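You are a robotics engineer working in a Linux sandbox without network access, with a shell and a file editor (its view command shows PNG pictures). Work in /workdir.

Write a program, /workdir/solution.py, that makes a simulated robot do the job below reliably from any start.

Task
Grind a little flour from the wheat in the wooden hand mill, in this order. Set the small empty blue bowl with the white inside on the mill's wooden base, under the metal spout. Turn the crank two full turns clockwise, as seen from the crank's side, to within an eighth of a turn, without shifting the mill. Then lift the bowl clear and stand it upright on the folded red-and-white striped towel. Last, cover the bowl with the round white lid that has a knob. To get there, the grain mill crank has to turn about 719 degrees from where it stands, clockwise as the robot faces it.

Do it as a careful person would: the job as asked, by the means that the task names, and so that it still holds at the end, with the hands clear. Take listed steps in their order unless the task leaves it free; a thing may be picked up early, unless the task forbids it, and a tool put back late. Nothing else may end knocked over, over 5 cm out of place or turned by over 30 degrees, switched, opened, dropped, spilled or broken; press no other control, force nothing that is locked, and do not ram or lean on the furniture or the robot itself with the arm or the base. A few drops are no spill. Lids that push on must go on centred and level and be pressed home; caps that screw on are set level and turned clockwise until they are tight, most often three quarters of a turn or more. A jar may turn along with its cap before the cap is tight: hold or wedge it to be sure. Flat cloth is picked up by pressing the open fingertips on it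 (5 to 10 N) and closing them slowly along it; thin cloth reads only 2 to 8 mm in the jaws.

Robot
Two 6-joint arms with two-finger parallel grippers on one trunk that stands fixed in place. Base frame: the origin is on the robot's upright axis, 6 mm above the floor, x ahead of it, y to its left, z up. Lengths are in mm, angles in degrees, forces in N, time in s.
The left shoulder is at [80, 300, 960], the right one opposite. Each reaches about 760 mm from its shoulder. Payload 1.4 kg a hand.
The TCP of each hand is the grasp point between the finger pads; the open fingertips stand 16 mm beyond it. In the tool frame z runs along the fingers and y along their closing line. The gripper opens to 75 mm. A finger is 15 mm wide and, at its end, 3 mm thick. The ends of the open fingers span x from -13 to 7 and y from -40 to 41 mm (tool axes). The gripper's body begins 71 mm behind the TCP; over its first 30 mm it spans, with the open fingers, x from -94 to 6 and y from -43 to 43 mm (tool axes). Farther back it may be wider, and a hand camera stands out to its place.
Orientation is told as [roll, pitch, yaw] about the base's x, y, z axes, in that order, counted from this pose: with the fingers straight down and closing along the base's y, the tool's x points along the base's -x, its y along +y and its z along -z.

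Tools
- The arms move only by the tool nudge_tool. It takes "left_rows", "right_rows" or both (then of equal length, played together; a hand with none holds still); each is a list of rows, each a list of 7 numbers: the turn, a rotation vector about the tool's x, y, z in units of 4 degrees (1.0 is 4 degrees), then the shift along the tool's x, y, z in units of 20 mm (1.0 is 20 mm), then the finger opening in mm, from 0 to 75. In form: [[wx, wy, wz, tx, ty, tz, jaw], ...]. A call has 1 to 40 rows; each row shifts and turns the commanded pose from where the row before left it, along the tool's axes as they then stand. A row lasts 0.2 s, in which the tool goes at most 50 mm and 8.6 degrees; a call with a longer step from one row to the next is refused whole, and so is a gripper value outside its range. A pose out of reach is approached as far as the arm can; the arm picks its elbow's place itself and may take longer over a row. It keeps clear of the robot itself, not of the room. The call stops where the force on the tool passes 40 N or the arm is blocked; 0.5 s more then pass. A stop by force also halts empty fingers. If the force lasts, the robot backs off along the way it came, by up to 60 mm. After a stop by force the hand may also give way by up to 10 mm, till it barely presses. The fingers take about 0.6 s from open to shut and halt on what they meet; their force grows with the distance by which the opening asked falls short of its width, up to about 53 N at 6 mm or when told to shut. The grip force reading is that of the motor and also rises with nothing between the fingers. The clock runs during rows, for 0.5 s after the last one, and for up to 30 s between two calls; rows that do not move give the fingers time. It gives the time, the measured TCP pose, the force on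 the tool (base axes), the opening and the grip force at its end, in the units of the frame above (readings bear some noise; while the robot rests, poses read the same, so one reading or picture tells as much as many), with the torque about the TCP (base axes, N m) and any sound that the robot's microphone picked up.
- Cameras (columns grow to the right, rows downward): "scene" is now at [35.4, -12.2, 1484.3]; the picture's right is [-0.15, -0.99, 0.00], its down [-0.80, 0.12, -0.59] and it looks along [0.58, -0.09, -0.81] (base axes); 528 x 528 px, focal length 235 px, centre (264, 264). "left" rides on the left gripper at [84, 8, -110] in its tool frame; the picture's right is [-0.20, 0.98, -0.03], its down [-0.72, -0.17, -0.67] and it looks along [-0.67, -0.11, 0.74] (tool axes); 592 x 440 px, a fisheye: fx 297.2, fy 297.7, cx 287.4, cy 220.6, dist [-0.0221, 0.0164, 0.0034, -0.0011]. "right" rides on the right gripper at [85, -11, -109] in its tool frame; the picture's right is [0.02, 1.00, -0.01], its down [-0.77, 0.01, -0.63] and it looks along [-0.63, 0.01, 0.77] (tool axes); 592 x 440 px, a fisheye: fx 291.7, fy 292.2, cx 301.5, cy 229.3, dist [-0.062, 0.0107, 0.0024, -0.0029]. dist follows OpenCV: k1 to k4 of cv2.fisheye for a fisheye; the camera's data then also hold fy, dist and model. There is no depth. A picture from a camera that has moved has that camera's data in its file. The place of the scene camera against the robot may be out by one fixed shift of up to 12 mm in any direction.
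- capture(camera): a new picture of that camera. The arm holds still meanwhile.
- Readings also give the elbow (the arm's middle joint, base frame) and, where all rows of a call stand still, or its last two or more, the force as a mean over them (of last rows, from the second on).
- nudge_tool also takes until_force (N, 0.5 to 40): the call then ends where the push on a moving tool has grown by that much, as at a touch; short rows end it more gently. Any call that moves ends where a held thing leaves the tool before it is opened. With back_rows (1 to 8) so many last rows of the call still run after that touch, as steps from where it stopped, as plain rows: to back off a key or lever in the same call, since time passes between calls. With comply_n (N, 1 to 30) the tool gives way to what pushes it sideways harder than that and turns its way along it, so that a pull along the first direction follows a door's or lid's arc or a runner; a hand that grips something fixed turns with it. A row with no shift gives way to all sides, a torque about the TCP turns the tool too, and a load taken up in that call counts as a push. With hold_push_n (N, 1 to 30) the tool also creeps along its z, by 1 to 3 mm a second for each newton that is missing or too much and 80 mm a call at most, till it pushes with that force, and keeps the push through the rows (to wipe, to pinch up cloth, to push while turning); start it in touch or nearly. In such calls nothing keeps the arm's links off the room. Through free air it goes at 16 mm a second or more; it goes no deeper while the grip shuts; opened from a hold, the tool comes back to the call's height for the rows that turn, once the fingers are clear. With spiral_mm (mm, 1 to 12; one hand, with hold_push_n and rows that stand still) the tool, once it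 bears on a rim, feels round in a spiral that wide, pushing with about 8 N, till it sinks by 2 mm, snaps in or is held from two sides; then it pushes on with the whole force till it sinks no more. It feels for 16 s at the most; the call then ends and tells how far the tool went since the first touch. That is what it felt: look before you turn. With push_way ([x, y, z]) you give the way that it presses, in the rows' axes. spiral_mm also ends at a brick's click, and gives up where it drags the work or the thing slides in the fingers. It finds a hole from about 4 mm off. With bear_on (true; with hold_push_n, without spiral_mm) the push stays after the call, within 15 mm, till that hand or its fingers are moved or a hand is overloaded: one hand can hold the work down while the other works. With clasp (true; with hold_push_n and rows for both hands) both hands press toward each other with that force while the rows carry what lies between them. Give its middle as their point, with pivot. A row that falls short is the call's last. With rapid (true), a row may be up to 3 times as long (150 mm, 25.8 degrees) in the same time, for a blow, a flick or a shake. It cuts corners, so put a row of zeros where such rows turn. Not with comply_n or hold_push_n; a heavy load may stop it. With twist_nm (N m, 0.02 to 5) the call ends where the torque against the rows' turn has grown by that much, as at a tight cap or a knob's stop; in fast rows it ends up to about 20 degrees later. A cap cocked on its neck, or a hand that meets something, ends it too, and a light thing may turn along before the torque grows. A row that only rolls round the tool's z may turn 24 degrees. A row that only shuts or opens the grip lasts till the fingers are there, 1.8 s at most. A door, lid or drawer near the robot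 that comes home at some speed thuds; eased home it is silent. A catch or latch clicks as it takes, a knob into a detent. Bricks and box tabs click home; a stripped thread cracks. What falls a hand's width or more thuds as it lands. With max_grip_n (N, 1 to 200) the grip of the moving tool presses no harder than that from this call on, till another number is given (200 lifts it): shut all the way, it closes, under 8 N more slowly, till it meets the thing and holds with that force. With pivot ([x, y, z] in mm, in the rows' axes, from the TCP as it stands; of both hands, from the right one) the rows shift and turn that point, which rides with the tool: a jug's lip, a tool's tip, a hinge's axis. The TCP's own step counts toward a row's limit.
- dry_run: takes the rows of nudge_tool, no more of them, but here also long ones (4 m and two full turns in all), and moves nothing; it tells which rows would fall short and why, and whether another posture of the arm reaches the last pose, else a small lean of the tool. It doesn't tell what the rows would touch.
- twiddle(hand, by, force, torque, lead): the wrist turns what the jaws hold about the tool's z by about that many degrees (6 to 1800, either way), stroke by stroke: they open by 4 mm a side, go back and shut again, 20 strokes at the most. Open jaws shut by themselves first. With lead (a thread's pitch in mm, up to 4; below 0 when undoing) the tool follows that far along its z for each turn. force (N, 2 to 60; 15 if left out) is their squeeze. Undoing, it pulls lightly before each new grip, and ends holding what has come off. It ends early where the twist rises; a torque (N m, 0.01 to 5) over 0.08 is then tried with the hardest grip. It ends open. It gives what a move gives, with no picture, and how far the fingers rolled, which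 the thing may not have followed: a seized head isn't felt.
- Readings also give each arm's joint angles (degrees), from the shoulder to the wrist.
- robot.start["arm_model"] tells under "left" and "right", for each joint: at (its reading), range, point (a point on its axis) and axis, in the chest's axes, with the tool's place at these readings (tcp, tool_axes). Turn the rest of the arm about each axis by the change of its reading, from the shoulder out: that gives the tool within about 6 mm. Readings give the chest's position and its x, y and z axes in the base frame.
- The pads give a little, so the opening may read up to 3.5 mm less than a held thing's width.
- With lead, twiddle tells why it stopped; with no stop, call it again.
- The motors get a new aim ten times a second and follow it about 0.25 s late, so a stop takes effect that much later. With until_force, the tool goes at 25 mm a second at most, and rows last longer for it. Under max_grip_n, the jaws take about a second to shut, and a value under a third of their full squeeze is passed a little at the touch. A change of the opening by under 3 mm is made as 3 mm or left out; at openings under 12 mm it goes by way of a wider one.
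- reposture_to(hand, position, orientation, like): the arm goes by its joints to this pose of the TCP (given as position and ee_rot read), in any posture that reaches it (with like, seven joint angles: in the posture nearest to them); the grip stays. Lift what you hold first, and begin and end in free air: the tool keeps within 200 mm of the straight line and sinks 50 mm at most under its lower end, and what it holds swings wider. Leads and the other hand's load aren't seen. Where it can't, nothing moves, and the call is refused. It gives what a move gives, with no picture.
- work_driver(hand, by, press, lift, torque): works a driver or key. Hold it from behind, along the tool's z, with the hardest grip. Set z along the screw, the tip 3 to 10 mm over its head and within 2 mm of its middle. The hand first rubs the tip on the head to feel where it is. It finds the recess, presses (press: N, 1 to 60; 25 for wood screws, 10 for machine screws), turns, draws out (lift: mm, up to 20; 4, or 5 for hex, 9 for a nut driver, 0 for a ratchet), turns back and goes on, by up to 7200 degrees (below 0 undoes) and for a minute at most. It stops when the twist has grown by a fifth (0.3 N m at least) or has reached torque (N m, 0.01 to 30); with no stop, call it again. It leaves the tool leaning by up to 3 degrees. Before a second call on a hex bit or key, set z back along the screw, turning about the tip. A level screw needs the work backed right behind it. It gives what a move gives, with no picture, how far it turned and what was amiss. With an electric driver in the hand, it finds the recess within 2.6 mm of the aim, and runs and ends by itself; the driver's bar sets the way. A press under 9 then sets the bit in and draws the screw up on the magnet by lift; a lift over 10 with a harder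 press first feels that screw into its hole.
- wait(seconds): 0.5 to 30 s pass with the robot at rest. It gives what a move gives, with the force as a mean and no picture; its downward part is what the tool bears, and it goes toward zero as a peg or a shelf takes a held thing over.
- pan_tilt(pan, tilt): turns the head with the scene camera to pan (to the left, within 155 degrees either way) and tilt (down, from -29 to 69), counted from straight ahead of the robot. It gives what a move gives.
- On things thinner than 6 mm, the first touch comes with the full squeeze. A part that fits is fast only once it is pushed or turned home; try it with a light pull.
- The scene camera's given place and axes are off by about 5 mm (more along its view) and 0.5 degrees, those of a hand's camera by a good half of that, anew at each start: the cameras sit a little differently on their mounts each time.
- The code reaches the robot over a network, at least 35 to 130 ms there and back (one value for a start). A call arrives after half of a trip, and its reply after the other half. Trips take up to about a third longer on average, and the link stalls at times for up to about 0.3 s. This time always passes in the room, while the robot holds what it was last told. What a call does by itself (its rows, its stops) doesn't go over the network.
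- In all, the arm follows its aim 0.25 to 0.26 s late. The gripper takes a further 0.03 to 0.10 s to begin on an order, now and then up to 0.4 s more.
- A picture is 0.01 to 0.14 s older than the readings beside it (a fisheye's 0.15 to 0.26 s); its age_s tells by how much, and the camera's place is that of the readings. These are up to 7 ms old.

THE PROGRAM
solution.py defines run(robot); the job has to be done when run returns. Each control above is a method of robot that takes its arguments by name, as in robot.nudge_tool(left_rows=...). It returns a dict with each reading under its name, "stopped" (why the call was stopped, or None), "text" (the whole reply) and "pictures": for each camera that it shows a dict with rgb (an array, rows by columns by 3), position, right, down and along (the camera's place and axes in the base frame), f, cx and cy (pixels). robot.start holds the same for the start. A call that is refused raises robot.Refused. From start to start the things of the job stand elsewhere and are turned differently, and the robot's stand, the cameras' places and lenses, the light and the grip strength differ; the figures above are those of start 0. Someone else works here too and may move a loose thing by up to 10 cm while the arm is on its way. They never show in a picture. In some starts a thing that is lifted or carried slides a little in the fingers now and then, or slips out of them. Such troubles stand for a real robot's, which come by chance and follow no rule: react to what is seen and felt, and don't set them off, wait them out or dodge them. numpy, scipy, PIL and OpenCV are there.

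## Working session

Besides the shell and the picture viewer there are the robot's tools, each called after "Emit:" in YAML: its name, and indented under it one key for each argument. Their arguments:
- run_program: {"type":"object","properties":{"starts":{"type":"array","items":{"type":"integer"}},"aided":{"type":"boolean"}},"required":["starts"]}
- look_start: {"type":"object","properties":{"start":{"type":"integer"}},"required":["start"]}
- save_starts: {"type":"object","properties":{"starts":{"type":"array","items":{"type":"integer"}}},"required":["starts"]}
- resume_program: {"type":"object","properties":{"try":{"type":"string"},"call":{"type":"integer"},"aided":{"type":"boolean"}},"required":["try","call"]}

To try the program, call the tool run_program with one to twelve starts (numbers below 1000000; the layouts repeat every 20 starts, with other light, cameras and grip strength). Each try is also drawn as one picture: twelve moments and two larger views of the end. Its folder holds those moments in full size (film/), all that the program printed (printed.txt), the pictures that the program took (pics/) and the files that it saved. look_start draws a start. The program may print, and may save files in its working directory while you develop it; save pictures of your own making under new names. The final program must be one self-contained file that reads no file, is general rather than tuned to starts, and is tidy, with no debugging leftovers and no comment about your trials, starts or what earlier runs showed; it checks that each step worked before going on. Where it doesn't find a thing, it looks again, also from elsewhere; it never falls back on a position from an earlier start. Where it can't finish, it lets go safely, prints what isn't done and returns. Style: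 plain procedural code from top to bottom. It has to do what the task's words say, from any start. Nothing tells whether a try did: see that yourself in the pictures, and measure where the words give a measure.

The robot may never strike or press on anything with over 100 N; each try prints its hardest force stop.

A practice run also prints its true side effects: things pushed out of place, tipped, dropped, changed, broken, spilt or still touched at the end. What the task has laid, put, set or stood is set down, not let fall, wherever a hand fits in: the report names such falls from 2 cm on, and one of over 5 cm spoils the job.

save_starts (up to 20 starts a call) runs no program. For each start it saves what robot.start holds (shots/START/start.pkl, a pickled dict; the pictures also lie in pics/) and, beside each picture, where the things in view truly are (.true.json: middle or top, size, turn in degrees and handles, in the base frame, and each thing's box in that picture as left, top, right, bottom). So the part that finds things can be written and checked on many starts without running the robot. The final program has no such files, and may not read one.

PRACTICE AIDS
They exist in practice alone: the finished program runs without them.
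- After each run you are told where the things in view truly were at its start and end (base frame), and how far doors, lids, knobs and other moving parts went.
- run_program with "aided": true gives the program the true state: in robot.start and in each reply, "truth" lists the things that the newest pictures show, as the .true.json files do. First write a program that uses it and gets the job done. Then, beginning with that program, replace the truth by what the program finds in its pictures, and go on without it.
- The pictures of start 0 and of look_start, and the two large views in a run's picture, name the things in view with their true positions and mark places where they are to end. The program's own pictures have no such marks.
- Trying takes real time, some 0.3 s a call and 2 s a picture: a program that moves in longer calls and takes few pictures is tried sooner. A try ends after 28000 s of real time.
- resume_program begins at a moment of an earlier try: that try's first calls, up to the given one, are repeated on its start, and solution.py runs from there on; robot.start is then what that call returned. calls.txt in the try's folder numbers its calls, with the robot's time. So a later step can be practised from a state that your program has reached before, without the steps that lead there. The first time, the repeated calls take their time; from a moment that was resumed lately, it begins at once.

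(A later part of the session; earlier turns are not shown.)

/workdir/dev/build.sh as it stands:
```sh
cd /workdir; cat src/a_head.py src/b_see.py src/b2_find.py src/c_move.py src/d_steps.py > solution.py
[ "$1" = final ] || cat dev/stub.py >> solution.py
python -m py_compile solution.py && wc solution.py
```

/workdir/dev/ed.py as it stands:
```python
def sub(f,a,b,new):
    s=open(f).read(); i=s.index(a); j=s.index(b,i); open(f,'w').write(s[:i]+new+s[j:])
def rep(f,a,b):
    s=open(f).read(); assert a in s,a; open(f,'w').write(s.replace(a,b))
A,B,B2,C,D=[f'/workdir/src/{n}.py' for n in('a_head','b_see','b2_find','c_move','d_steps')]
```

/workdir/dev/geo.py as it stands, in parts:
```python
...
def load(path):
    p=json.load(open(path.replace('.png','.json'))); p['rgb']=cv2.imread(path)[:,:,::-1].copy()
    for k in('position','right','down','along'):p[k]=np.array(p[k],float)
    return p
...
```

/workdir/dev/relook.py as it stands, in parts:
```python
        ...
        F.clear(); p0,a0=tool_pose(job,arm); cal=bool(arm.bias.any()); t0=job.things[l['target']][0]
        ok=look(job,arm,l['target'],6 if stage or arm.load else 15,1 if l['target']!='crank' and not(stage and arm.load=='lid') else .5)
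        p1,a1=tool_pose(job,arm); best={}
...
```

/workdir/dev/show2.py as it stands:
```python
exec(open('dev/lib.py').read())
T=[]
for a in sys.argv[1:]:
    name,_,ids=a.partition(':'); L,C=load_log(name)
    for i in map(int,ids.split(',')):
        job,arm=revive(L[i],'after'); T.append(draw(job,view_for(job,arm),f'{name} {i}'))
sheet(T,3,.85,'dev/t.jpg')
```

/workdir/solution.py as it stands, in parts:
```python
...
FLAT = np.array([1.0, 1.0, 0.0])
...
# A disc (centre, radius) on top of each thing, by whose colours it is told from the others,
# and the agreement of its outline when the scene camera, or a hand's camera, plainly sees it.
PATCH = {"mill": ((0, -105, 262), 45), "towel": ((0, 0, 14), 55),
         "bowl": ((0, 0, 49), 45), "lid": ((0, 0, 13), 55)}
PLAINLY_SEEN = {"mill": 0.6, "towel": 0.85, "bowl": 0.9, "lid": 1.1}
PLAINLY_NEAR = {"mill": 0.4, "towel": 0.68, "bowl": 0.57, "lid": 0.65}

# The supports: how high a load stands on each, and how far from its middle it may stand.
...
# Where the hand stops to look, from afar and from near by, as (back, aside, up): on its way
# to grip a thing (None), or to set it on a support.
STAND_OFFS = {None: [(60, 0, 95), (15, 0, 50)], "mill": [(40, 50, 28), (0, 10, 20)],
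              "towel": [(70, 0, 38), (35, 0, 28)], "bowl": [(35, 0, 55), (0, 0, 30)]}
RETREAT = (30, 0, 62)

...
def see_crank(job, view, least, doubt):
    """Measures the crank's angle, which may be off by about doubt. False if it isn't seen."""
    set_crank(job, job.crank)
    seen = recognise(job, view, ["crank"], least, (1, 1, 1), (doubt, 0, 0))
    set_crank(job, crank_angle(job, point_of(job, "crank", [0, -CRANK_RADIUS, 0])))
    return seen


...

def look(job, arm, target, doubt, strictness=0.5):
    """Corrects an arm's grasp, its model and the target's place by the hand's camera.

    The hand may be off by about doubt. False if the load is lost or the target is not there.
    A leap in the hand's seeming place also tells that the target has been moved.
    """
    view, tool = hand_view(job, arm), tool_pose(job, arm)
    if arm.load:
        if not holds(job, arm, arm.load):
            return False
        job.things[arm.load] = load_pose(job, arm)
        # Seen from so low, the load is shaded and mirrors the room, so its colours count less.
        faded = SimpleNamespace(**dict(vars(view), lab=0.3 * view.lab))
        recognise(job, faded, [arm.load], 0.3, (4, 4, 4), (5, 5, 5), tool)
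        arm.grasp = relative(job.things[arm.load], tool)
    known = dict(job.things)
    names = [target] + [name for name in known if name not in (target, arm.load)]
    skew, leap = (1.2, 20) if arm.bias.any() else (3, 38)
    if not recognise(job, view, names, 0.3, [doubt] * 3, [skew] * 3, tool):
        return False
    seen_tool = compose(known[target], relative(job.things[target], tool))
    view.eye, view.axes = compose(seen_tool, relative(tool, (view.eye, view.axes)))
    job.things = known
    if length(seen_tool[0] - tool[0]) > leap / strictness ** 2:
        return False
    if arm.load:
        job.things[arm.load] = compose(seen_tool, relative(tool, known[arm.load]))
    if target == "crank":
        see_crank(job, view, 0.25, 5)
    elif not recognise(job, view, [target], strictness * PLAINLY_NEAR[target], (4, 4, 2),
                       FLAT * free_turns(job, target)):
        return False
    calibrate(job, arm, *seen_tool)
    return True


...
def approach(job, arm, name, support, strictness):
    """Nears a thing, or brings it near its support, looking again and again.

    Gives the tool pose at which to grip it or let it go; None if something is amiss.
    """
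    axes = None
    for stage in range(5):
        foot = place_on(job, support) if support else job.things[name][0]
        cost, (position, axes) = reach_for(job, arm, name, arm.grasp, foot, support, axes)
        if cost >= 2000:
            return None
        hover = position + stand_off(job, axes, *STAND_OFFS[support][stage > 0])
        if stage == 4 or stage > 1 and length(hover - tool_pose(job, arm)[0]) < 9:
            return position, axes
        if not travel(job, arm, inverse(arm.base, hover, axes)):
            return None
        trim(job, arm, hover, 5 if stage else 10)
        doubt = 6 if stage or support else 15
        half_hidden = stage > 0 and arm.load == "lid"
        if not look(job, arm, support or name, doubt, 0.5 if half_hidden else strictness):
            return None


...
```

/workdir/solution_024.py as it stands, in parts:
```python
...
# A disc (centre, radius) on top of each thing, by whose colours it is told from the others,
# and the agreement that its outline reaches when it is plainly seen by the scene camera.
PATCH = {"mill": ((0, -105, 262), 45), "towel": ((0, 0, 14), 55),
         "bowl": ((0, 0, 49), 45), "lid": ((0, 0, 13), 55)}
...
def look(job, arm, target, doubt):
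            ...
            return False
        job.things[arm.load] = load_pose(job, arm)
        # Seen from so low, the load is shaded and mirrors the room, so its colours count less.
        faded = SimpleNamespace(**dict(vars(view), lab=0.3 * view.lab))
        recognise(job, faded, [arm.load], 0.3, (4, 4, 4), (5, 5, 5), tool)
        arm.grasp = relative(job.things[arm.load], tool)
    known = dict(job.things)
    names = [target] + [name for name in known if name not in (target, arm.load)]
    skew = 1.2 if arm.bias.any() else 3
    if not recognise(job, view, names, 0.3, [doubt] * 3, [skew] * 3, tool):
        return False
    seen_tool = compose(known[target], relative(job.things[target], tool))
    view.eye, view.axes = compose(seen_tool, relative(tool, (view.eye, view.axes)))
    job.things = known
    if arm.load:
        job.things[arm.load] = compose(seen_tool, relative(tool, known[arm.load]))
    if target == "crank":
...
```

```bash
cd /workdir && sed -n '/lid>bowl/,$p' runs/028_start34507/trace.txt | sed -E 's/  +/ /g' | cut -c1-210 | tail -22; python dev/show2.py 028_start34507:17,21,33,37,41,42
```

```text
[34@204] scene True s 0.934 crank 719/718.4 0.9 bowl 0.94 [11. -2. -2.] lid 1.48 [ 8. -0. -2.] towel 1.41 [ 8. -2. -2.] mill 0.98 [12. -8. -2.] 25 6.8s
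lid>bowl left cost 33.3 tilt 55 side 0 spot [0 0]
 [35@207] look left lid True all 0.84, lid 1.02 d [0.9 1.4 1.1] r [-0.1 0.1 0.2] 1.8s
 [36@210] look left lid True all 0.83, lid 0.99 d [-1.1 -0.6 -1.2] r [ 0.2 -0. -0.1] 1.6s
 approach [-14. 35. 97. -1. -0. 0.] tip 0 gap 7 bias [-19. -2. -10.2] [-0.2 -1.2 -0.1 -4.6 -1.2 -1.2]
 @214 grip True 28.3 [ 0.6 0.9 -0.3] [-0.2 -1.4 0. ]
 [37@222] look left bowl False lid 0.85, all 0.72, bowl 0.47, bowl 0.47, bowl 0.47 d [0. 0. 0.] r [0. 0. 0.] | rel err [-10.3 2.9 10.3] lean 21/20 2.1s
 approach None bias [-19. -2. -10.2] [-0.2 -1.2 -0.1 -4.6 -1.2 -1.2]
 @234 lower [ 0. 0. 21.] [-3. 2. 16.] [-1. 1. 18.] [ 1. 0. 19.] [-0. 0. 14.] [-1. 0. 9.] [ 1. -0. 4.] [ 2. -0. 1.] [ 2. -1. 0.] [ 2. -1. 0.] [-0.5 -1.7 0.1]
[38@238] scene True s 0.934 crank 719/718.4 0.93 bowl 0.95 [11. -2. -2.] lid 1.52 [ 7. -1. -2.] towel 1.4 [ 8. -3. -2.] mill 0.99 [12. -8. -2.] 25 7.2s
lid>bowl left cost 33.5 tilt 55 side 0 spot [0 0]
 [39@241] look left lid True all 0.87, lid 1.06 d [0.6 0.1 2.1] r [-0.1 0.2 0.2] 1.6s
 [40@244] look left lid True all 0.81, lid 0.93 d [-1.4 1.3 -1.7] r [ 0.2 -0.5 -0.1] 2.1s
 approach [-13. 36. 95. 0. 0. 0.] tip 0 gap 7 bias [-20.7 -1.4 -10.9] [-0.2 -1.3 -0.1 -4.9 -1.4 -1.1]
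 @248 grip True 28.3 [0.1 0.6 0.7] [-0.5 -1.1 -0.4]
 [41@256] look left bowl True lid 0.84, all 0.71, bowl 0.51, bowl 0.51, bowl 0.51 d [ 5.9 -6.6 -7.9] r [1. 1.3 0.3] | rel err [ 1.9 -1.7 1.8] lean 20/20 2.2s
 [42@259] look left bowl True lid 0.83, all 0.77, bowl 0.36, bowl 0.35, bowl 0.35 d [ 7.4 -3.3 -6.7] r [-0.1 0.6 -0.7] | rel err [ 2.4 -0.7 1.7] lean 15/15 2.2s
 [43@264] look left bowl True lid 0.80, all 0.81, bowl 0.53, bowl 0.53, bowl 0.53 d [ 1.7 -2.6 -1. ] r [-0.1 0.4 -0.3] | rel err [ 3.4 -2.1 0.8] lean 13/14 2.1s
 approach [-24. 62. 43. 12. 1. -0.] tip 12 gap 23 bias [ -2. -10.8 -9.1] [-0.4 -0.3 0.1 -3.7 -0.9 -1.1]
 @272 lower [-1. 1. 16.] [-1. -1. 13.] [-0. -1. 12.] [-0. -0. 4.] [ 1. -0. 1.] [ 1. -1. -2.] [ 2. -1. -3.] [ 2. -2. 1.] [-0.7 -1.1 -0.3]
[44@276] scene True s 0.934 crank 719/718.4 0.91 bowl None [ 4. -3. -1.] lid 1.29 [ 8. -3. -0.] towel None [ 8. -3. -2.] mill 0.99 [12. -8. -2.] 15 5.0s
The flour is ground, and the bowl stands covered on the towel.
```

View /workdir/dev/t.jpg

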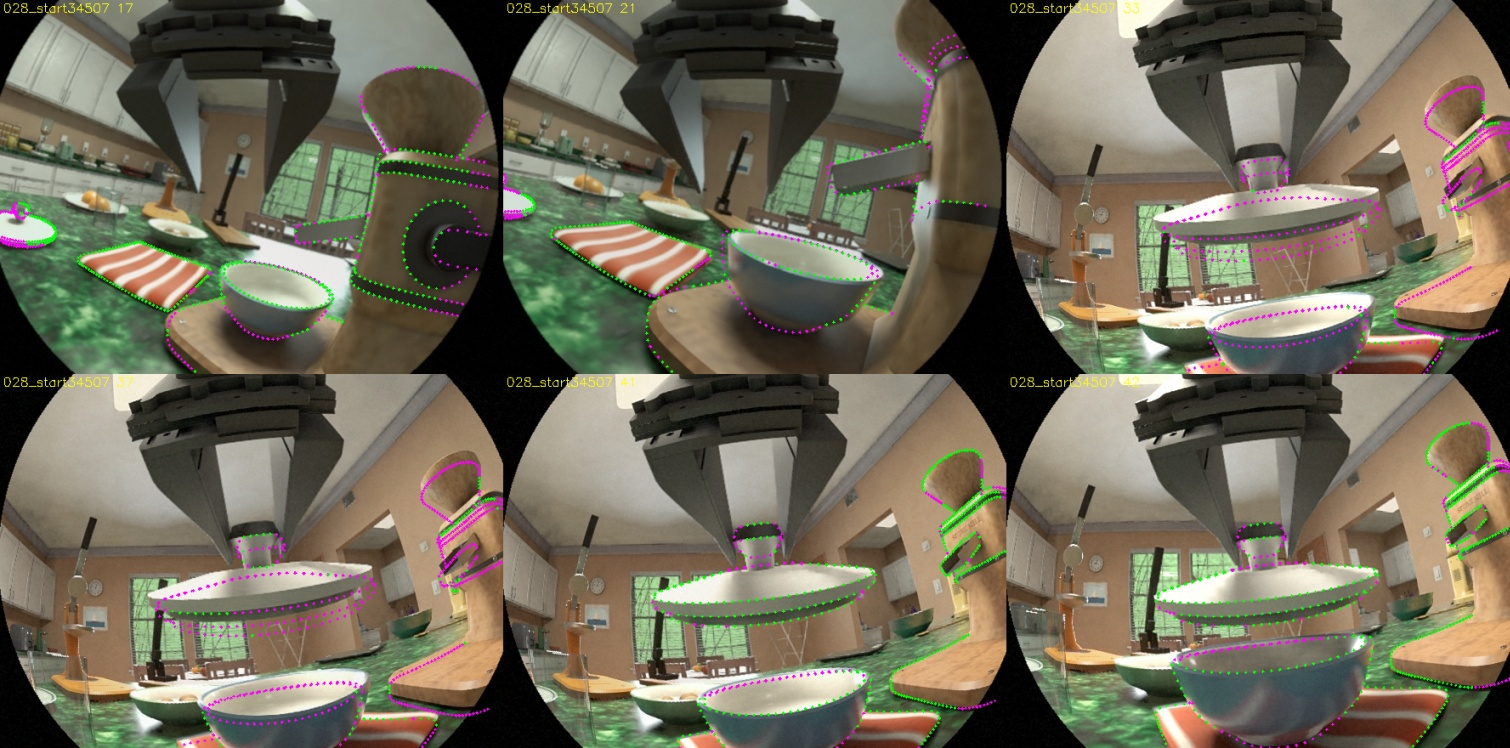

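```bash
cd /workdir && python - <<'EOF'
exec(open('dev/ed.py').read())
rep(A,'''# and the agreement of its outline when the scene camera, or a hand's camera, plainly sees it.
''','''# and the agreement that its outline reaches when it is plainly seen by the scene camera.
''')
rep(A,'''PLAINLY_NEAR = {"mill": 0.4, "towel": 0.68, "bowl": 0.57, "lid": 0.65}
''','')
rep(A,'''# to grip a thing (None), or to set it on a support.
''','''# to grip a thing (None), or to set it on a support; and how well the outline must agree there.
''')
rep(A,'''RETREAT =''','''AGREEMENTS = {None: (0.5, 0.35), "mill": (0.36, 0.3), "towel": (0.64, 0.55), "bowl": (0.42, 0.28)}
RETREAT =''')
sub(C,'def look(','    view, tool = hand_view','''def look(job, arm, target, doubt, least=0.25, leap=np.inf):
    """Corrects an arm's grasp, its model and the target's place by the hand's camera.

    The hand may be off by about doubt. False if the load is lost or the target is not there:
    if it agrees less than least, or if the hand would have to be off by more than leap.
    """
''')
rep(C,'skew, leap = (1.2, 20) if arm.bias.any() else (3, 38)','skew = 1.2 if arm.bias.any() else 3')
rep(C,'> leap / strictness ** 2:','> leap:')
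rep(C,'see_crank(job, view, 0.25, 5)','see_crank(job, view, least, 5)')
rep(C,'''strictness * PLAINLY_NEAR[target], (4, 4, 2),
                       FLAT *''','least, (4, 4, 2), FLAT *')
sub(D,'        doubt = 6 if stage or support else 15','            return None\n\n\ndef grip','''        least = strictness * AGREEMENTS[support][stage > 0]
        leap = (22 if arm.bias.any() else 38) / strictness ** 3
        if not look(job, arm, support or name, 6 if stage or support else 15, least, leap):
''')
rep('dev/relook.py',"1 if l['target']!='crank' and not(stage and arm.load=='lid') else .5)","*(() if l['target']=='crank' else (AGREEMENTS[l['target'] if arm.load else None][stage>0],22 if cal else 38)))")
rep('dev/shifted.py',"15,1)","15,AGREEMENTS[t if arm.load else None][0],22 if arm.bias.any() else 38)")
EOF
sh dev/build.sh final && cp solution.py solution_029.py && awk 'length>100' solution.py; sed -n '/^def look/,/^# ---/p;/^def approach/,/^def grip/p;/^def put/,/^# ---/p' solution.py
export OMP_NUM_THREADS=1 OPENBLAS_NUM_THREADS=1
(timeout 500 python dev/relook.py a 028_start34507 028_start34619 010_start27 010_start30 2>&1 | tail -3 & timeout 500 python dev/relook.py b 028_start34000 010_start31 012_start58 010_start24 2>&1 | tail -3; wait)
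python - <<'EOF'
import pickle
R=pickle.load(open('/tmp/relooka.pkl','rb'))+pickle.load(open('/tmp/relookb.pkl','rb'))
print(len(R),[{k:r[k] for k in('run','i','target','load','stage','all','q')} for r in R if not r['ok']])
EOF
```

```text
 1078  6639 50879 solution.py
def look(job, arm, target, doubt, least=0.25, leap=np.inf):
    """Corrects an arm's grasp, its model and the target's place by the hand's camera.

    The hand may be off by about doubt. False if the load is lost or the target is not there:
    if it agrees less than least, or if the hand would have to be off by more than leap.
    """
    view, tool = hand_view(job, arm), tool_pose(job, arm)
    if arm.load:
        if not holds(job, arm, arm.load):
            return False
        job.things[arm.load] = load_pose(job, arm)
        # Seen from so low, the load is shaded and mirrors the room, so its colours count less.
        faded = SimpleNamespace(**dict(vars(view), lab=0.3 * view.lab))
        recognise(job, faded, [arm.load], 0.3, (4, 4, 4), (5, 5, 5), tool)
        arm.grasp = relative(job.things[arm.load], tool)
    known = dict(job.things)
    names = [target] + [name for name in known if name not in (target, arm.load)]
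    skew = 1.2 if arm.bias.any() else 3
    if not recognise(job, view, names, 0.3, [doubt] * 3, [skew] * 3, tool):
        return False
    seen_tool = compose(known[target], relative(job.things[target], tool))
    view.eye, view.axes = compose(seen_tool, relative(tool, (view.eye, view.axes)))
    job.things = known
    if length(seen_tool[0] - tool[0]) > leap:
        return False
    if arm.load:
        job.things[arm.load] = compose(seen_tool, relative(tool, known[arm.load]))
    if target == "crank":
        see_crank(job, view, least, 5)
    elif not recognise(job, view, [target], least, (4, 4, 2), FLAT * free_turns(job, target)):
        return False
    calibrate(job, arm, *seen_tool)
    return True


# ---------------------------------------------------------------- keeping clear
def approach(job, arm, name, support, strictness):
    """Nears a thing, or brings it near its support, looking again and again.

    Gives the tool pose at which to grip it or let it go; None if something is amiss.
    """
    axes = None
    for stage in range(5):
        foot = place_on(job, support) if support else job.things[name][0]
        cost, (position, axes) = reach_for(job, arm, name, arm.grasp, foot, support, axes)
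        if cost >= 2000:
            return None
        hover = position + stand_off(job, axes, *STAND_OFFS[support][stage > 0])
        if stage == 4 or stage > 1 and length(hover - tool_pose(job, arm)[0]) < 9:
            return position, axes
        if not travel(job, arm, inverse(arm.base, hover, axes)):
            return None
        trim(job, arm, hover, 5 if stage else 10)
        least = strictness * AGREEMENTS[support][stage > 0]
        leap = (22 if arm.bias.any() else 38) / strictness ** 3
        if not look(job, arm, support or name, 6 if stage or support else 15, least, leap):
            return None


def grip(job, arm, name, position, axes):
def put(job, name, support):
    """Sets a thing on a support until the scene camera shows it standing there."""
    for attempt, extra in enumerate((4, 0, 2, 4, 4, 4)):
        if stands_on(job, name, support, extra):
            return True
        if support == "towel":
            choose_towel_spot(job)
        if support == "bowl" and not (lid_hides_bowl(job) or put(job, "bowl", "towel")):
            return False
        transfer(job, name, support, 1 - 0.11 * attempt)
        if not survey(job):
            return False
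    return stands_on(job, name, support, 4)


# ---------------------------------------------------------------- grinding
145 []
```

Emit:
run_program:
  starts: [35008,35109,35210,35311,35412,35513,35618]

```text
start 35008: the program ran to its end; ended at 355 s after 169 calls; force stops 0; side effects: none; picture: runs/029_start35008/film.png
truly, at the start (base frame, mm): prep bowl middle [486.0, 154.0, 910.0], turned 89.0 degrees; grain mill's tray top [585.0, 44.0, 909.0], turned -158.0 degrees; grain mill crank middle [555.0, -147.0, 1030.0], turned to 0.6 degrees (shut 0.0, open 360.0); folded tea towel middle [636.0, 217.0, 893.0]; cereal dispenser lid middle [496.0, 392.0, 907.0], turned 86.0 degrees; rolling pin middle [450.0, -188.0, 724.0], turned -86.0 degrees; rolling pin drawer middle [574.0, -327.0, 718.0], slid to 67.4 (shut 0.0, open 393.0); cutting board middle [588.0, -122.0, 707.0], turned -87.0 degrees; baking tool drawer middle [596.0, 355.0, 719.0], slid to 0.0 (shut 0.0, open 393.0); grain mill middle [607.0, -10.0, 1013.0], turned -158.0 degrees; juice glass middle [686.0, 447.0, 932.0], turned 121.0 degrees
truly, at the end (base frame, mm): prep bowl middle [647.0, 214.0, 920.0], turned 105.0 degrees; grain mill's tray top [585.0, 44.0, 909.0], turned -158.0 degrees; grain mill crank middle [554.0, -146.0, 1037.0], turned to 712.7 degrees (shut 0.0, open 360.0); folded tea towel middle [637.0, 217.0, 893.0]; cereal dispenser lid middle [646.0, 211.0, 966.0], turned 66.0 degrees; rolling pin middle [450.0, -188.0, 724.0], turned -86.0 degrees
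truly, parts that move: grain mill crank turns from 0 (shut) to 360 (open) degrees: 0.6 at the start, 0.6 to 712.7 on the way, 712.7 at the end; rolling pin drawer slides from 0 (shut) to 393 (open) mm: 67.4 at the start, 67.4 to 67.4 on the way, 67.4 at the end; baking tool drawer slides from 0 (shut) to 393 (open) mm: 0 at the start, 0 to 0 on the way, 0 at the end; cookie cutter drawer slides from 0 (shut) to 393 (open) mm: 0 at the start, 0 to 0 on the way, 0 at the end
The flour is ground, and the bowl stands covered on the towel.

start 35109: the program ran to its end; ended at 362 s after 166 calls; force stops 0; side effects: none; picture: runs/029_start35109/film.png
truly, at the start (base frame, mm): prep bowl middle [421.0, -278.0, 994.0], turned 71.0 degrees; grain mill's tray top [528.0, -402.0, 993.0], turned -176.0 degrees; grain mill crank middle [433.0, -589.0, 1124.0], turned to 0.6 degrees (shut 0.0, open 360.0); folded tea towel middle [601.0, -216.0, 975.0]; cereal dispenser lid middle [444.0, 1.0, 990.0], turned -40.0 degrees; grain mill middle [532.0, -465.0, 1106.0], turned -176.0 degrees; orange half middle [720.0, 215.0, 995.0], turned 114.0 degrees
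truly, at the end (base frame, mm): prep bowl middle [608.0, -216.0, 1005.0], turned 83.0 degrees; grain mill's tray top [528.0, -402.0, 993.0], turned -176.0 degrees; grain mill crank middle [433.0, -588.0, 1132.0], turned to 712.1 degrees (shut 0.0, open 360.0); folded tea towel middle [601.0, -216.0, 975.0]; cereal dispenser lid middle [608.0, -217.0, 1055.0], turned -72.0 degrees; grain mill middle [532.0, -465.0, 1106.0], turned -176.0 degrees
truly, parts that move: grain mill crank turns from 0 (shut) to 360 (open) degrees: 0.6 at the start, 0.6 to 712.1 on the way, 712.1 at the end; baking tool drawer slides from 0 (shut) to 427 (open) mm: 0 at the start, 0 to 0 on the way, 0 at the end; rolling pin drawer slides from 0 (shut) to 427 (open) mm: 0 at the start, 0 to 0 on the way, 0 at the end; thermometer button slides from 0 (shut) to 3 (open) mm: -0 at the start, -0 to -0 on the way, -0 at the end
The flour is ground, and the bowl stands covered on the towel.

start 35210: the program ran to its end; ended at 377 s after 174 calls; force stops 0; side effects: none; picture: runs/029_start35210/film.png
truly, at the start (base frame, mm): prep bowl middle [447.0, 333.0, 876.0], turned -167.0 degrees; grain mill's tray top [539.0, 146.0, 875.0], turned 179.0 degrees; grain mill crank middle [443.0, -12.0, 991.0], turned to 0.6 degrees (shut 0.0, open 360.0); folded tea towel middle [628.0, 309.0, 860.0]; cereal dispenser lid middle [511.0, 512.0, 873.0], turned -109.0 degrees; rolling pin drawer middle [480.0, -213.0, 692.0], slid to 51.5 (shut 0.0, open 376.0); probe thermometer middle [631.0, -352.0, 861.0], turned 127.0 degrees; rolling pin middle [376.0, -62.0, 698.0], turned -95.0 degrees; cutting board middle [524.0, -21.0, 681.0], turned -96.0 degrees; wooden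 spoon middle [776.0, -343.0, 859.0], turned 92.0 degrees; grain mill middle [539.0, 90.0, 974.0], turned 179.0 degrees
truly, at the end (base frame, mm): prep bowl middle [637.0, 310.0, 885.0], turned -170.0 degrees; grain mill's tray top [539.0, 146.0, 875.0], turned 179.0 degrees; grain mill crank middle [443.0, -11.0, 997.0], turned to 713.1 degrees (shut 0.0, open 360.0); folded tea towel middle [628.0, 309.0, 859.0]; cereal dispenser lid middle [642.0, 306.0, 929.0], turned -132.0 degrees
truly, parts that move: grain mill crank turns from 0 (shut) to 360 (open) degrees: 0.6 at the start, 0.4 to 713.1 on the way, 713.1 at the end; rolling pin drawer slides from 0 (shut) to 376 (open) mm: 51.5 at the start, 51.5 to 51.5 on the way, 51.5 at the end; baking tool drawer slides from 0 (shut) to 376 (open) mm: 0 at the start, 0 to 0 on the way, 0 at the end; cookie cutter drawer slides from 0 (shut) to 376 (open) mm: 39 at the start, 39 to 39 on the way, 39 at the end
The flour is ground, and the bowl stands covered on the towel.

start 35311: the program ran to its end; ended at 392 s after 177 calls; force stops 0; side effects: none; picture: runs/029_start35311/film.png
truly, at the start (base frame, mm): prep bowl middle [463.0, -481.0, 984.0], turned 59.0 degrees; grain mill's tray top [485.0, -648.0, 983.0], turned 142.0 degrees; grain mill crank middle [291.0, -723.0, 1113.0], turned to 0.6 degrees (shut 0.0, open 360.0); folded tea towel middle [629.0, -548.0, 966.0]; cereal dispenser lid middle [681.0, -308.0, 980.0], turned -100.0 degrees; cutting board middle [327.0, -777.0, 765.0], turned -131.0 degrees; grain mill middle [446.0, -698.0, 1094.0], turned 142.0 degrees; rolling pin drawer middle [165.0, -927.0, 777.0], slid to 80.1 (shut 0.0, open 422.0)
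truly, at the end (base frame, mm): prep bowl middle [623.0, -538.0, 994.0], turned 87.0 degrees; grain mill's tray top [485.0, -648.0, 983.0], turned 142.0 degrees; grain mill crank middle [292.0, -722.0, 1121.0], turned to 711.7 degrees (shut 0.0, open 360.0); folded tea towel middle [630.0, -548.0, 965.0]; cereal dispenser lid middle [625.0, -540.0, 1044.0], turned -124.0 degrees
truly, parts that move: grain mill crank turns from 0 (shut) to 360 (open) degrees: 0.6 at the start, 0.6 to 711.7 on the way, 711.7 at the end; rolling pin drawer slides from 0 (shut) to 422 (open) mm: 80.1 at the start, 80.1 to 80.1 on the way, 80.1 at the end; baking tool drawer slides from 0 (shut) to 422 (open) mm: 0 at the start, 0 to 0 on the way, 0 at the end
The flour is ground, and the bowl stands covered on the towel.

start 35412: the program ran to its end; ended at 404 s after 180 calls; force stops 0; side effects: none; picture: runs/029_start35412/film.png
truly, at the start (base frame, mm): prep bowl middle [520.0, 65.0, 962.0], turned 97.0 degrees; grain mill's tray top [652.0, -65.0, 961.0], turned 156.0 degrees; grain mill crank middle [486.0, -182.0, 1089.0], turned to 0.6 degrees (shut 0.0, open 360.0); folded tea towel middle [702.0, 131.0, 944.0]; cereal dispenser lid middle [568.0, 310.0, 958.0], turned -93.0 degrees; rolling pin middle [479.0, -222.0, 764.0], turned -95.0 degrees; rolling pin drawer middle [587.0, -387.0, 759.0], slid to 70.5 (shut 0.0, open 415.0); baking tool drawer middle [715.0, 323.0, 760.0], slid to 0.0 (shut 0.0, open 415.0); grain mill middle [627.0, -121.0, 1071.0], turned 156.0 degrees; cutting board middle [633.0, -174.0, 747.0], turned -95.0 degrees; juice glass middle [791.0, 326.0, 983.0], turned 99.0 degrees
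truly, at the end (base frame, mm): prep bowl middle [702.0, 136.0, 973.0], turned 89.0 degrees; grain mill's tray top [652.0, -65.0, 961.0], turned 156.0 degrees; grain mill crank middle [486.0, -181.0, 1099.0], turned to 709.2 degrees (shut 0.0, open 360.0); folded tea towel middle [703.0, 131.0, 943.0]; cereal dispenser lid middle [701.0, 134.0, 1022.0], turned -105.0 degrees; rolling pin middle [479.0, -222.0, 764.0], turned -95.0 degrees; grain mill middle [627.0, -121.0, 1071.0], turned 156.0 degrees
truly, parts that move: grain mill crank turns from 0 (shut) to 360 (open) degrees: 0.6 at the start, 0.6 to 709.2 on the way, 709.2 at the end; rolling pin drawer slides from 0 (shut) to 415 (open) mm: 70.5 at the start, 70.5 to 70.5 on the way, 70.5 at the end; baking tool drawer slides from 0 (shut) to 415 (open) mm: 0 at the start, 0 to 0 on the way, 0 at the end
The flour is ground, and the bowl stands covered on the towel.

start 35513: the program ran to its end; ended at 384 s after 176 calls; force stops 0; side effects: none; picture: runs/029_start35513/film.png
truly, at the start (base frame, mm): prep bowl middle [540.0, -144.0, 884.0], turned 0.0 degrees; grain mill's tray top [665.0, -313.0, 883.0], turned 176.0 degrees; grain mill crank middle [558.0, -467.0, 1000.0], turned to 0.6 degrees (shut 0.0, open 360.0); folded tea towel middle [706.0, -154.0, 867.0]; cereal dispenser lid middle [575.0, 53.0, 880.0], turned -23.0 degrees; grain mill middle [661.0, -369.0, 984.0], turned 176.0 degrees; orange half middle [814.0, 217.0, 880.0], turned 116.0 degrees; baking tool drawer middle [683.0, -23.0, 698.0], slid to 0.0 (shut 0.0, open 382.0); side plate middle [829.0, 187.0, 869.0], turned 116.0 degrees
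truly, at the end (base frame, mm): prep bowl middle [714.0, -152.0, 893.0], turned 4.0 degrees; grain mill's tray top [665.0, -313.0, 883.0], turned 176.0 degrees; grain mill crank middle [558.0, -467.0, 1005.0], turned to 715.6 degrees (shut 0.0, open 360.0); folded tea towel middle [707.0, -154.0, 866.0]; cereal dispenser lid middle [717.0, -152.0, 938.0], turned -46.0 degrees
truly, parts that move: grain mill crank turns from 0 (shut) to 360 (open) degrees: 0.6 at the start, 0.6 to 715.6 on the way, 715.6 at the end; baking tool drawer slides from 0 (shut) to 382 (open) mm: 0 at the start, 0 to 0 on the way, 0 at the end; cookie cutter drawer slides from 0 (shut) to 382 (open) mm: 50.3 at the start, 50.3 to 50.3 on the way, 50.3 at the end; rolling pin drawer slides from 0 (shut) to 382 (open) mm: 0 at the start, 0 to 0 on the way, 0 at the end; thermometer button slides from 0 (shut) to 3 (open) mm: -0 at the start, -0 to -0 on the way, -0 at the end
The flour is ground, and the bowl stands covered on the towel.

start 35618: the program ran to its end; ended at 366 s after 175 calls; force stops 0; side effects: none; picture: runs/029_start35618/film.png
truly, at the start (base frame, mm): prep bowl middle [419.0, 227.0, 1007.0], turned 75.0 degrees; grain mill's tray top [537.0, 115.0, 1007.0], turned -180.0 degrees; grain mill crank middle [429.0, -69.0, 1140.0], turned to 0.6 degrees (shut 0.0, open 360.0); folded tea towel middle [622.0, 297.0, 988.0]; cereal dispenser lid middle [457.0, 520.0, 1004.0], turned -145.0 degrees; wooden spoon middle [515.0, 377.0, 780.0], turned -1.0 degrees; whisk middle [513.0, 444.0, 802.0], turned -2.0 degrees; baking tool drawer middle [520.0, 445.0, 797.0], slid to 51.3 (shut 0.0, open 434.0); grain mill middle [538.0, 50.0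, 1121.0], turned -180.0 degrees; pastry brush middle [483.0, 511.0, 782.0], turned -2.0 degrees; rolling pin drawer middle [553.0, -306.0, 795.0], slid to 0.0 (shut 0.0, open 434.0); spatula middle [497.0, 574.0, 781.0], turned -1.0 degrees; juice glass middle [690.0, 485.0, 1032.0], turned 125.0 degrees
truly, at the end (base frame, mm): prep bowl middle [631.0, 298.0, 1018.0], turned 96.0 degrees; grain mill's tray top [537.0, 115.0, 1007.0], turned -180.0 degrees; grain mill crank middle [429.0, -69.0, 1145.0], turned to 715.5 degrees (shut 0.0, open 360.0); folded tea towel middle [622.0, 297.0, 988.0]; cereal dispenser lid middle [629.0, 293.0, 1069.0], turned -171.0 degrees; whisk middle [513.0, 444.0, 802.0], turned -2.0 degrees; wooden spoon middle [515.0, 377.0, 780.0], turned -1.0 degrees; baking tool drawer middle [520.0, 445.0, 797.0], slid to 51.3 (shut 0.0, open 434.0); rolling pin drawer middle [553.0, -306.0, 795.0], slid to 0.0 (shut 0.0, open 434.0); pastry brush middle [483.0, 511.0, 782.0], turned -2.0 degrees
truly, parts that move: grain mill crank turns from 0 (shut) to 360 (open) degrees: 0.6 at the start, 0.6 to 715.5 on the way, 715.5 at the end; baking tool drawer slides from 0 (shut) to 434 (open) mm: 51.3 at the start, 51.3 to 51.3 on the way, 51.3 at the end; rolling pin drawer slides from 0 (shut) to 434 (open) mm: 0 at the start, 0 to 0 on the way, 0 at the end
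The flour is ground, and the bowl stands covered on the towel.
```

Emit:
run_program:
  starts: [36003,36106,36214,36315,36416,36517,36619]

```text
start 36003: the program ran to its end; ended at 399 s after 179 calls; force stops 0; side effects: none; picture: runs/030_start36003/film.png
truly, at the start (base frame, mm): prep bowl middle [587.0, -130.0, 881.0], turned 104.0 degrees; grain mill's tray top [692.0, -227.0, 880.0], turned -165.0 degrees; grain mill crank middle [643.0, -406.0, 997.0], turned to 0.6 degrees (shut 0.0, open 360.0); folded tea towel middle [735.0, -56.0, 864.0]; cereal dispenser lid middle [581.0, 1.0, 878.0], turned 93.0 degrees; spatula middle [599.0, 348.0, 683.0], turned 6.0 degrees; spatula middle [605.0, 287.0, 683.0], turned 6.0 degrees; pastry brush middle [599.0, 230.0, 684.0], turned 5.0 degrees; whisk middle [633.0, 176.0, 703.0], turned 5.0 degrees; grain mill middle [707.0, -281.0, 980.0], turned -165.0 degrees; baking tool drawer middle [639.0, 178.0, 697.0], slid to 35.4 (shut 0.0, open 379.0); orange half middle [756.0, 330.0, 881.0], turned 148.0 degrees; wooden spoon middle [642.0, 118.0, 683.0], turned 6.0 degrees; side plate middle [786.0, 310.0, 866.0], turned 147.0 degrees; juice glass middle [770.0, 155.0, 903.0], turned 122.0 degrees; orange half middle [814.0, 292.0, 880.0], turned 147.0 degrees
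truly, at the end (base frame, mm): prep bowl middle [728.0, -52.0, 891.0], turned 113.0 degrees; grain mill's tray top [692.0, -227.0, 880.0], turned -165.0 degrees; grain mill crank middle [643.0, -406.0, 1006.0], turned to 709.2 degrees (shut 0.0, open 360.0); folded tea towel middle [735.0, -56.0, 864.0]; cereal dispenser lid middle [727.0, -50.0, 935.0], turned 86.0 degrees
truly, parts that move: grain mill crank turns from 0 (shut) to 360 (open) degrees: 0.6 at the start, 0.6 to 709.2 on the way, 709.2 at the end; baking tool drawer slides from 0 (shut) to 379 (open) mm: 35.4 at the start, 35.4 to 35.4 on the way, 35.4 at the end; rolling pin drawer slides from 0 (shut) to 379 (open) mm: 0 at the start, 0 to 0 on the way, 0 at the end; thermometer button slides from 0 (shut) to 3 (open) mm: -0 at the start, -0 to -0 on the way, -0 at the end
The flour is ground, and the bowl stands covered on the towel.

start 36106: the program ran to its end; ended at 371 s after 171 calls; force stops 0; side effects: none; picture: runs/030_start36106/film.png
truly, at the start (base frame, mm): prep bowl middle [553.0, 207.0, 897.0], turned 82.0 degrees; grain mill's tray top [672.0, 95.0, 896.0], turned 171.0 degrees; grain mill crank middle [548.0, -51.0, 1016.0], turned to 0.6 degrees (shut 0.0, open 360.0); folded tea towel middle [721.0, 250.0, 880.0]; cereal dispenser lid middle [554.0, 368.0, 893.0], turned 71.0 degrees; rolling pin drawer middle [638.0, -299.0, 706.0], slid to 0.0 (shut 0.0, open 390.0); whisk middle [648.0, 375.0, 713.0], turned -5.0 degrees; wooden spoon middle [646.0, 315.0, 693.0], turned -4.0 degrees; baking tool drawer middle [654.0, 375.0, 707.0], slid to 42.1 (shut 0.0, open 390.0); pastry brush middle [625.0, 436.0, 695.0], turned -6.0 degrees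; probe thermometer middle [740.0, -433.0, 881.0], turned 68.0 degrees; spatula middle [641.0, 492.0, 694.0], turned -4.0 degrees; thermometer button middle [709.0, -509.0, 890.0], slid to -0.0 (shut 0.0, open 3.0); grain mill middle [662.0, 38.0, 999.0], turned 171.0 degrees; juice glass middle [775.0, 450.0, 917.0], turned 58.0 degrees; spatula middle [647.0, 555.0, 694.0], turned -5.0 degrees
truly, at the end (base frame, mm): prep bowl middle [726.0, 253.0, 907.0], turned 98.0 degrees; grain mill's tray top [672.0, 95.0, 896.0], turned 171.0 degrees; grain mill crank middle [548.0, -50.0, 1024.0], turned to 711.4 degrees (shut 0.0, open 360.0); folded tea towel middle [721.0, 250.0, 879.0]; cereal dispenser lid middle [724.0, 252.0, 953.0], turned 60.0 degrees
truly, parts that move: grain mill crank turns from 0 (shut) to 360 (open) degrees: 0.6 at the start, 0 to 711.4 on the way, 711.4 at the end; rolling pin drawer slides from 0 (shut) to 390 (open) mm: 0 at the start, 0 to 0 on the way, 0 at the end; baking tool drawer slides from 0 (shut) to 390 (open) mm: 42.1 at the start, 42.1 to 42.1 on the way, 42.1 at the end; thermometer button slides from 0 (shut) to 3 (open) mm: -0 at the start, -0 to -0 on the way, -0 at the end
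The flour is ground, and the bowl stands covered on the towel.

start 36214: the program ran to its end; ended at 404 s after 194 calls; force stops 0; side effects: none; picture: runs/030_start36214/film.png
truly, at the start (base frame, mm): prep bowl middle [485.0, 60.0, 972.0], turned 77.0 degrees; grain mill's tray top [582.0, -71.0, 972.0], turned 177.0 degrees; grain mill crank middle [467.0, -242.0, 1101.0], turned to 0.6 degrees (shut 0.0, open 360.0); folded tea towel middle [667.0, 108.0, 954.0]; cereal dispenser lid middle [545.0, 345.0, 969.0], turned 17.0 degrees; whisk middle [571.0, 363.0, 772.0], turned -4.0 degrees; wooden spoon middle [570.0, 299.0, 752.0], turned -4.0 degrees; baking tool drawer middle [578.0, 364.0, 768.0], slid to 57.8 (shut 0.0, open 420.0); rolling pin drawer middle [515.0, -360.0, 767.0], slid to 66.3 (shut 0.0, open 420.0); pastry brush middle [545.0, 429.0, 754.0], turned -5.0 degrees; rolling pin middle [396.0, -193.0, 772.0], turned -94.0 degrees; grain mill middle [579.0, -134.0, 1082.0], turned 177.0 degrees; juice glass middle [734.0, 283.0, 992.0], turned 118.0 degrees; spatula middle [562.0, 490.0, 753.0], turned -4.0 degrees
truly, at the end (base frame, mm): prep bowl middle [660.0, 114.0, 983.0], turned 70.0 degrees; grain mill's tray top [582.0, -71.0, 972.0], turned 177.0 degrees; grain mill crank middle [467.0, -242.0, 1105.0], turned to 715.6 degrees (shut 0.0, open 360.0); folded tea towel middle [668.0, 107.0, 954.0]; cereal dispenser lid middle [656.0, 116.0, 1032.0], turned -2.0 degrees; rolling pin middle [396.0, -193.0, 772.0], turned -94.0 degrees; grain mill middle [579.0, -134.0, 1082.0], turned 177.0 degrees; rolling pin drawer middle [515.0, -360.0, 767.0], slid to 66.3 (shut 0.0, open 420.0); whisk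 middle [571.0, 363.0, 772.0], turned -4.0 degrees
truly, parts that move: grain mill crank turns from 0 (shut) to 360 (open) degrees: 0.6 at the start, 0.6 to 715.6 on the way, 715.6 at the end; baking tool drawer slides from 0 (shut) to 420 (open) mm: 57.8 at the start, 57.8 to 57.8 on the way, 57.8 at the end; rolling pin drawer slides from 0 (shut) to 420 (open) mm: 66.3 at the start, 66.3 to 66.3 on the way, 66.3 at the end
The flour is ground, and the bowl stands covered on the towel.

start 36315: the program ran to its end; ended at 369 s after 161 calls; force stops 0; side effects: none; picture: runs/030_start36315/film.png
truly, at the start (base frame, mm): prep bowl middle [460.0, -236.0, 1009.0], turned 72.0 degrees; grain mill's tray top [580.0, -370.0, 1008.0], turned 177.0 degrees; grain mill crank middle [460.0, -546.0, 1142.0], turned to 0.6 degrees (shut 0.0, open 360.0); folded tea towel middle [659.0, -196.0, 990.0]; cereal dispenser lid middle [492.0, -81.0, 1006.0], turned 64.0 degrees; grain mill middle [576.0, -434.0, 1123.0], turned 177.0 degrees; spatula middle [548.0, 186.0, 783.0], turned -7.0 degrees; spatula middle [539.0, 116.0, 783.0], turned -6.0 degrees; pastry brush middle [518.0, 54.0, 784.0], turned -8.0 degrees; whisk middle [542.0, -16.0, 804.0], turned -7.0 degrees
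truly, at the end (base frame, mm): prep bowl middle [649.0, -196.0, 1020.0], turned 87.0 degrees; grain mill's tray top [580.0, -370.0, 1008.0], turned 177.0 degrees; grain mill crank middle [460.0, -546.0, 1147.0], turned to 714.7 degrees (shut 0.0, open 360.0); folded tea towel middle [659.0, -196.0, 990.0]; cereal dispenser lid middle [652.0, -194.0, 1071.0], turned 45.0 degrees; grain mill middle [576.0, -434.0, 1123.0], turned 177.0 degrees
truly, parts that move: grain mill crank turns from 0 (shut) to 360 (open) degrees: 0.6 at the start, 0 to 714.7 on the way, 714.7 at the end; baking tool drawer slides from 0 (shut) to 434 (open) mm: 86.2 at the start, 86.2 to 86.2 on the way, 86.2 at the end; rolling pin drawer slides from 0 (shut) to 434 (open) mm: 0 at the start, 0 to 0 on the way, 0 at the end
The flour is ground, and the bowl stands covered on the towel.

start 36416: the program ran to its end; ended at 427 s after 202 calls; force stops 0; side effects: none; picture: runs/030_start36416/film.png
truly, at the start (base frame, mm): prep bowl middle [560.0, -300.0, 889.0], turned 61.0 degrees; folded tea towel middle [719.0, -356.0, 872.0]; cereal dispenser lid middle [662.0, -182.0, 885.0], turned 35.0 degrees; grain mill middle [544.0, -490.0, 989.0], turned 146.0 degrees; rolling pin drawer middle [424.0, -646.0, 701.0], slid to 0.0 (shut 0.0, open 383.0)
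truly, at the end (base frame, mm): prep bowl middle [713.0, -349.0, 898.0], turned 65.0 degrees; grain mill's tray top [576.0, -443.0, 888.0], turned 146.0 degrees; grain mill crank middle [406.0, -523.0, 1011.0], turned to 714.1 degrees (shut 0.0, open 360.0); folded tea towel middle [719.0, -356.0, 871.0]; cereal dispenser lid middle [712.0, -347.0, 943.0], turned 19.0 degrees; grain mill middle [544.0, -490.0, 989.0], turned 146.0 degrees
truly, parts that move: rolling pin drawer slides from 0 (shut) to 383 (open) mm: 0 at the start, 0 to 0 on the way, 0 at the end; grain mill crank turns from 0 (shut) to 360 (open) degrees: 0.6 at the start, 0.6 to 714.1 on the way, 714.1 at the end; baking tool drawer slides from 0 (shut) to 383 (open) mm: 0 at the start, 0 to 0 on the way, 0 at the end; thermometer button slides from 0 (shut) to 3 (open) mm: -0 at the start, -0 to -0 on the way, -0 at the end
The flour is ground, and the bowl stands covered on the towel.

start 36517: the program ran to its end; ended at 392 s after 182 calls; force stops 0; side effects: none; picture: runs/030_start36517/film.png
truly, at the start (base frame, mm): prep bowl middle [572.0, 165.0, 893.0], turned 78.0 degrees; grain mill's tray top [699.0, 70.0, 892.0], turned 171.0 degrees; grain mill crank middle [578.0, -77.0, 1011.0], turned to 0.6 degrees (shut 0.0, open 360.0); folded tea towel middle [728.0, 234.0, 876.0]; cereal dispenser lid middle [573.0, 318.0, 889.0], turned 105.0 degrees; rolling pin middle [538.0, -41.0, 708.0], turned -85.0 degrees; rolling pin drawer middle [670.0, -176.0, 703.0], slid to 56.1 (shut 0.0, open 388.0); baking tool drawer middle [673.0, 496.0, 704.0], slid to 0.0 (shut 0.0, open 388.0); grain mill middle [690.0, 13.0, 994.0], turned 171.0 degrees;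 cutting board middle [681.0, 27.0, 691.0], turned -86.0 degrees; probe thermometer middle [805.0, -296.0, 877.0], turned 143.0 degrees
truly, at the end (base frame, mm): prep bowl middle [739.0, 236.0, 902.0], turned 80.0 degrees; grain mill's tray top [699.0, 70.0, 892.0], turned 171.0 degrees; grain mill crank middle [578.0, -76.0, 1020.0], turned to 710.3 degrees (shut 0.0, open 360.0); folded tea towel middle [729.0, 234.0, 875.0]; cereal dispenser lid middle [744.0, 234.0, 947.0], turned 98.0 degrees
truly, parts that move: grain mill crank turns from 0 (shut) to 360 (open) degrees: 0.6 at the start, 0.6 to 710.3 on the way, 710.3 at the end; rolling pin drawer slides from 0 (shut) to 388 (open) mm: 56.1 at the start, 56.1 to 56.1 on the way, 56.1 at the end; baking tool drawer slides from 0 (shut) to 388 (open) mm: 0 at the start, 0 to 0 on the way, 0 at the end; thermometer button slides from 0 (shut) to 3 (open) mm: -0 at the start, -0 to -0 on the way, -0 at the end
The flour is ground, and the bowl stands covered on the towel.

start 36619: the program ran to its end; ended at 415 s after 182 calls; force stops 0; side effects: none; picture: runs/030_start36619/film.png
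truly, at the start (base frame, mm): prep bowl middle [509.0, 61.0, 1015.0], turned 79.0 degrees; grain mill's tray top [660.0, -106.0, 1014.0], turned -174.0 degrees; grain mill crank middle [572.0, -300.0, 1147.0], turned to 0.6 degrees (shut 0.0, open 360.0); folded tea towel middle [682.0, 82.0, 996.0]; cereal dispenser lid middle [523.0, 305.0, 1011.0], turned -9.0 degrees; rolling pin drawer middle [655.0, -466.0, 802.0], slid to 0.0 (shut 0.0, open 435.0); grain mill middle [667.0, -170.0, 1128.0], turned -174.0 degrees
truly, at the end (base frame, mm): prep bowl middle [657.0, 77.0, 1025.0], turned 84.0 degrees; grain mill's tray top [660.0, -106.0, 1014.0], turned -174.0 degrees; grain mill crank middle [572.0, -300.0, 1149.0], turned to 719.0 degrees (shut 0.0, open 360.0); folded tea towel middle [682.0, 82.0, 995.0]; cereal dispenser lid middle [665.0, 75.0, 1076.0], turned -31.0 degrees; baking tool drawer middle [587.0, 283.0, 803.0], slid to 0.0 (shut 0.0, open 435.0); grain mill middle [667.0, -170.0, 1128.0], turned -174.0 degrees
truly, parts that move: grain mill crank turns from 0 (shut) to 360 (open) degrees: 0.6 at the start, 0.6 to 719 on the way, 719 at the end; rolling pin drawer slides from 0 (shut) to 435 (open) mm: 0 at the start, 0 to 0 on the way, 0 at the end; baking tool drawer slides from 0 (shut) to 435 (open) mm: 0 at the start, 0 to 0 on the way, 0 at the end
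The left arm stopped: stopped in row 4 (left hand): the held thing left the tool; the commanded pose is now the measured one
The flour is ground, and the bowl stands covered on the towel.
```

```bash
cd /workdir && for r in runs/029_* runs/030_*; do echo -n "$r "; ls $r/pics/*.png | sed -E 's/.*_([slr])[a-z]*\.png/\1/' | tr -d '\n' | tr s S; echo; done; cmp solution.py solution_029.py && echo same
```

```text
runs/029_start35008 lrSSllllSrrSrrrrrrrrSllllSllllS
runs/029_start35109 lrSSrrrrSrrSrrrrrrrrSrrrrSrrrrS
runs/029_start35210 lrSSllllSllSllllllllSllllSllllS
runs/029_start35311 lrSSrrrrSrrSrrrrrrrrSrrrrSrrrrS
runs/029_start35412 lrSSrrrrSllSllllllllSllllSllllS
runs/029_start35513 lrSSrrrrSrrSrrrrrrrrSrrrrSrrrrS
runs/029_start35618 lrSSllllSrrSrrrrrrrrSlllllSllllS
runs/030_start36003 lrSSrrrrSrrSrrrrrrrrSrrrrSrrrrS
runs/030_start36106 lrSSllllSllSllllllllSllllSllllS
runs/030_start36214 lrSSrrrrSrrSrrrrrrrrSllllSllllSllllS
runs/030_start36315 lrSSrrrrSrrSrrrrrrrrSrrrrSrrrrS
runs/030_start36416 lrSSrrrrSrrSrrrrrrrrSrrrrSrrrrSrrrrS
runs/030_start36517 lrSSllllSllSllllllllSllllSllllS
runs/030_start36619 lrSSrrrrSrrSrrrrrrrrSrrrrSllllSllS
same
```

```bash
cd /workdir && python - <<'EOF'
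import cv2,glob,json,numpy as np
rows=[]
for R,P in (('030_start36214',(660,114,1000)),('030_start36416',(713,-349,915)),('030_start36619',(657,77,1045))):
    T=[]
    for f in sorted(glob.glob(f'runs/{R}/pics/*scene.png'))[-4:]:
        j=json.load(open(f[:-4]+'.json')); d=np.array(P,float)-j['position']; z=d@j['along']
        u=(j['cx']+j['f']*(d@j['right'])/z+15,j['cy']+j['f']*(d@j['down'])/z+10)
        t=cv2.resize(cv2.getRectSubPix(cv2.imread(f),(130,90),u),None,fx=3,fy=3,interpolation=cv2.INTER_CUBIC)
        cv2.putText(t,R[9:]+' '+f.split('/')[-1][:3],(3,14),0,.5,(0,255,255),1); T.append(t)
    rows.append(np.hstack(T))
cv2.imwrite('dev/t.jpg',np.vstack(rows))
EOF
python -m pyflakes solution.py 2>&1 | head; cmp solution.py solution_029.py && echo "final file = the one tried"; grep -n "print(" solution.py
```

```text
python3.13: No module named pyflakes
final file = the one tried
675:            print(f"The {arm.name} arm stopped: {trouble}")
1045:            print("Not as asked: the mill has shifted.")
1068:        print("Not done: nothing was begun, as not all of mill, bowl, towel and lid were found.")
1070:        print("Not done: setting the bowl under the spout, and all that follows it.")
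1072:        print("Not done: the two turns of the crank, standing the bowl on the towel, covering it.")
1074:        print("Not done: standing the bowl on the towel, and covering it.")
1076:        print("Not done: covering the bowl.")
1078:        print("The flour is ground, and the bowl stands covered on the towel.")
```

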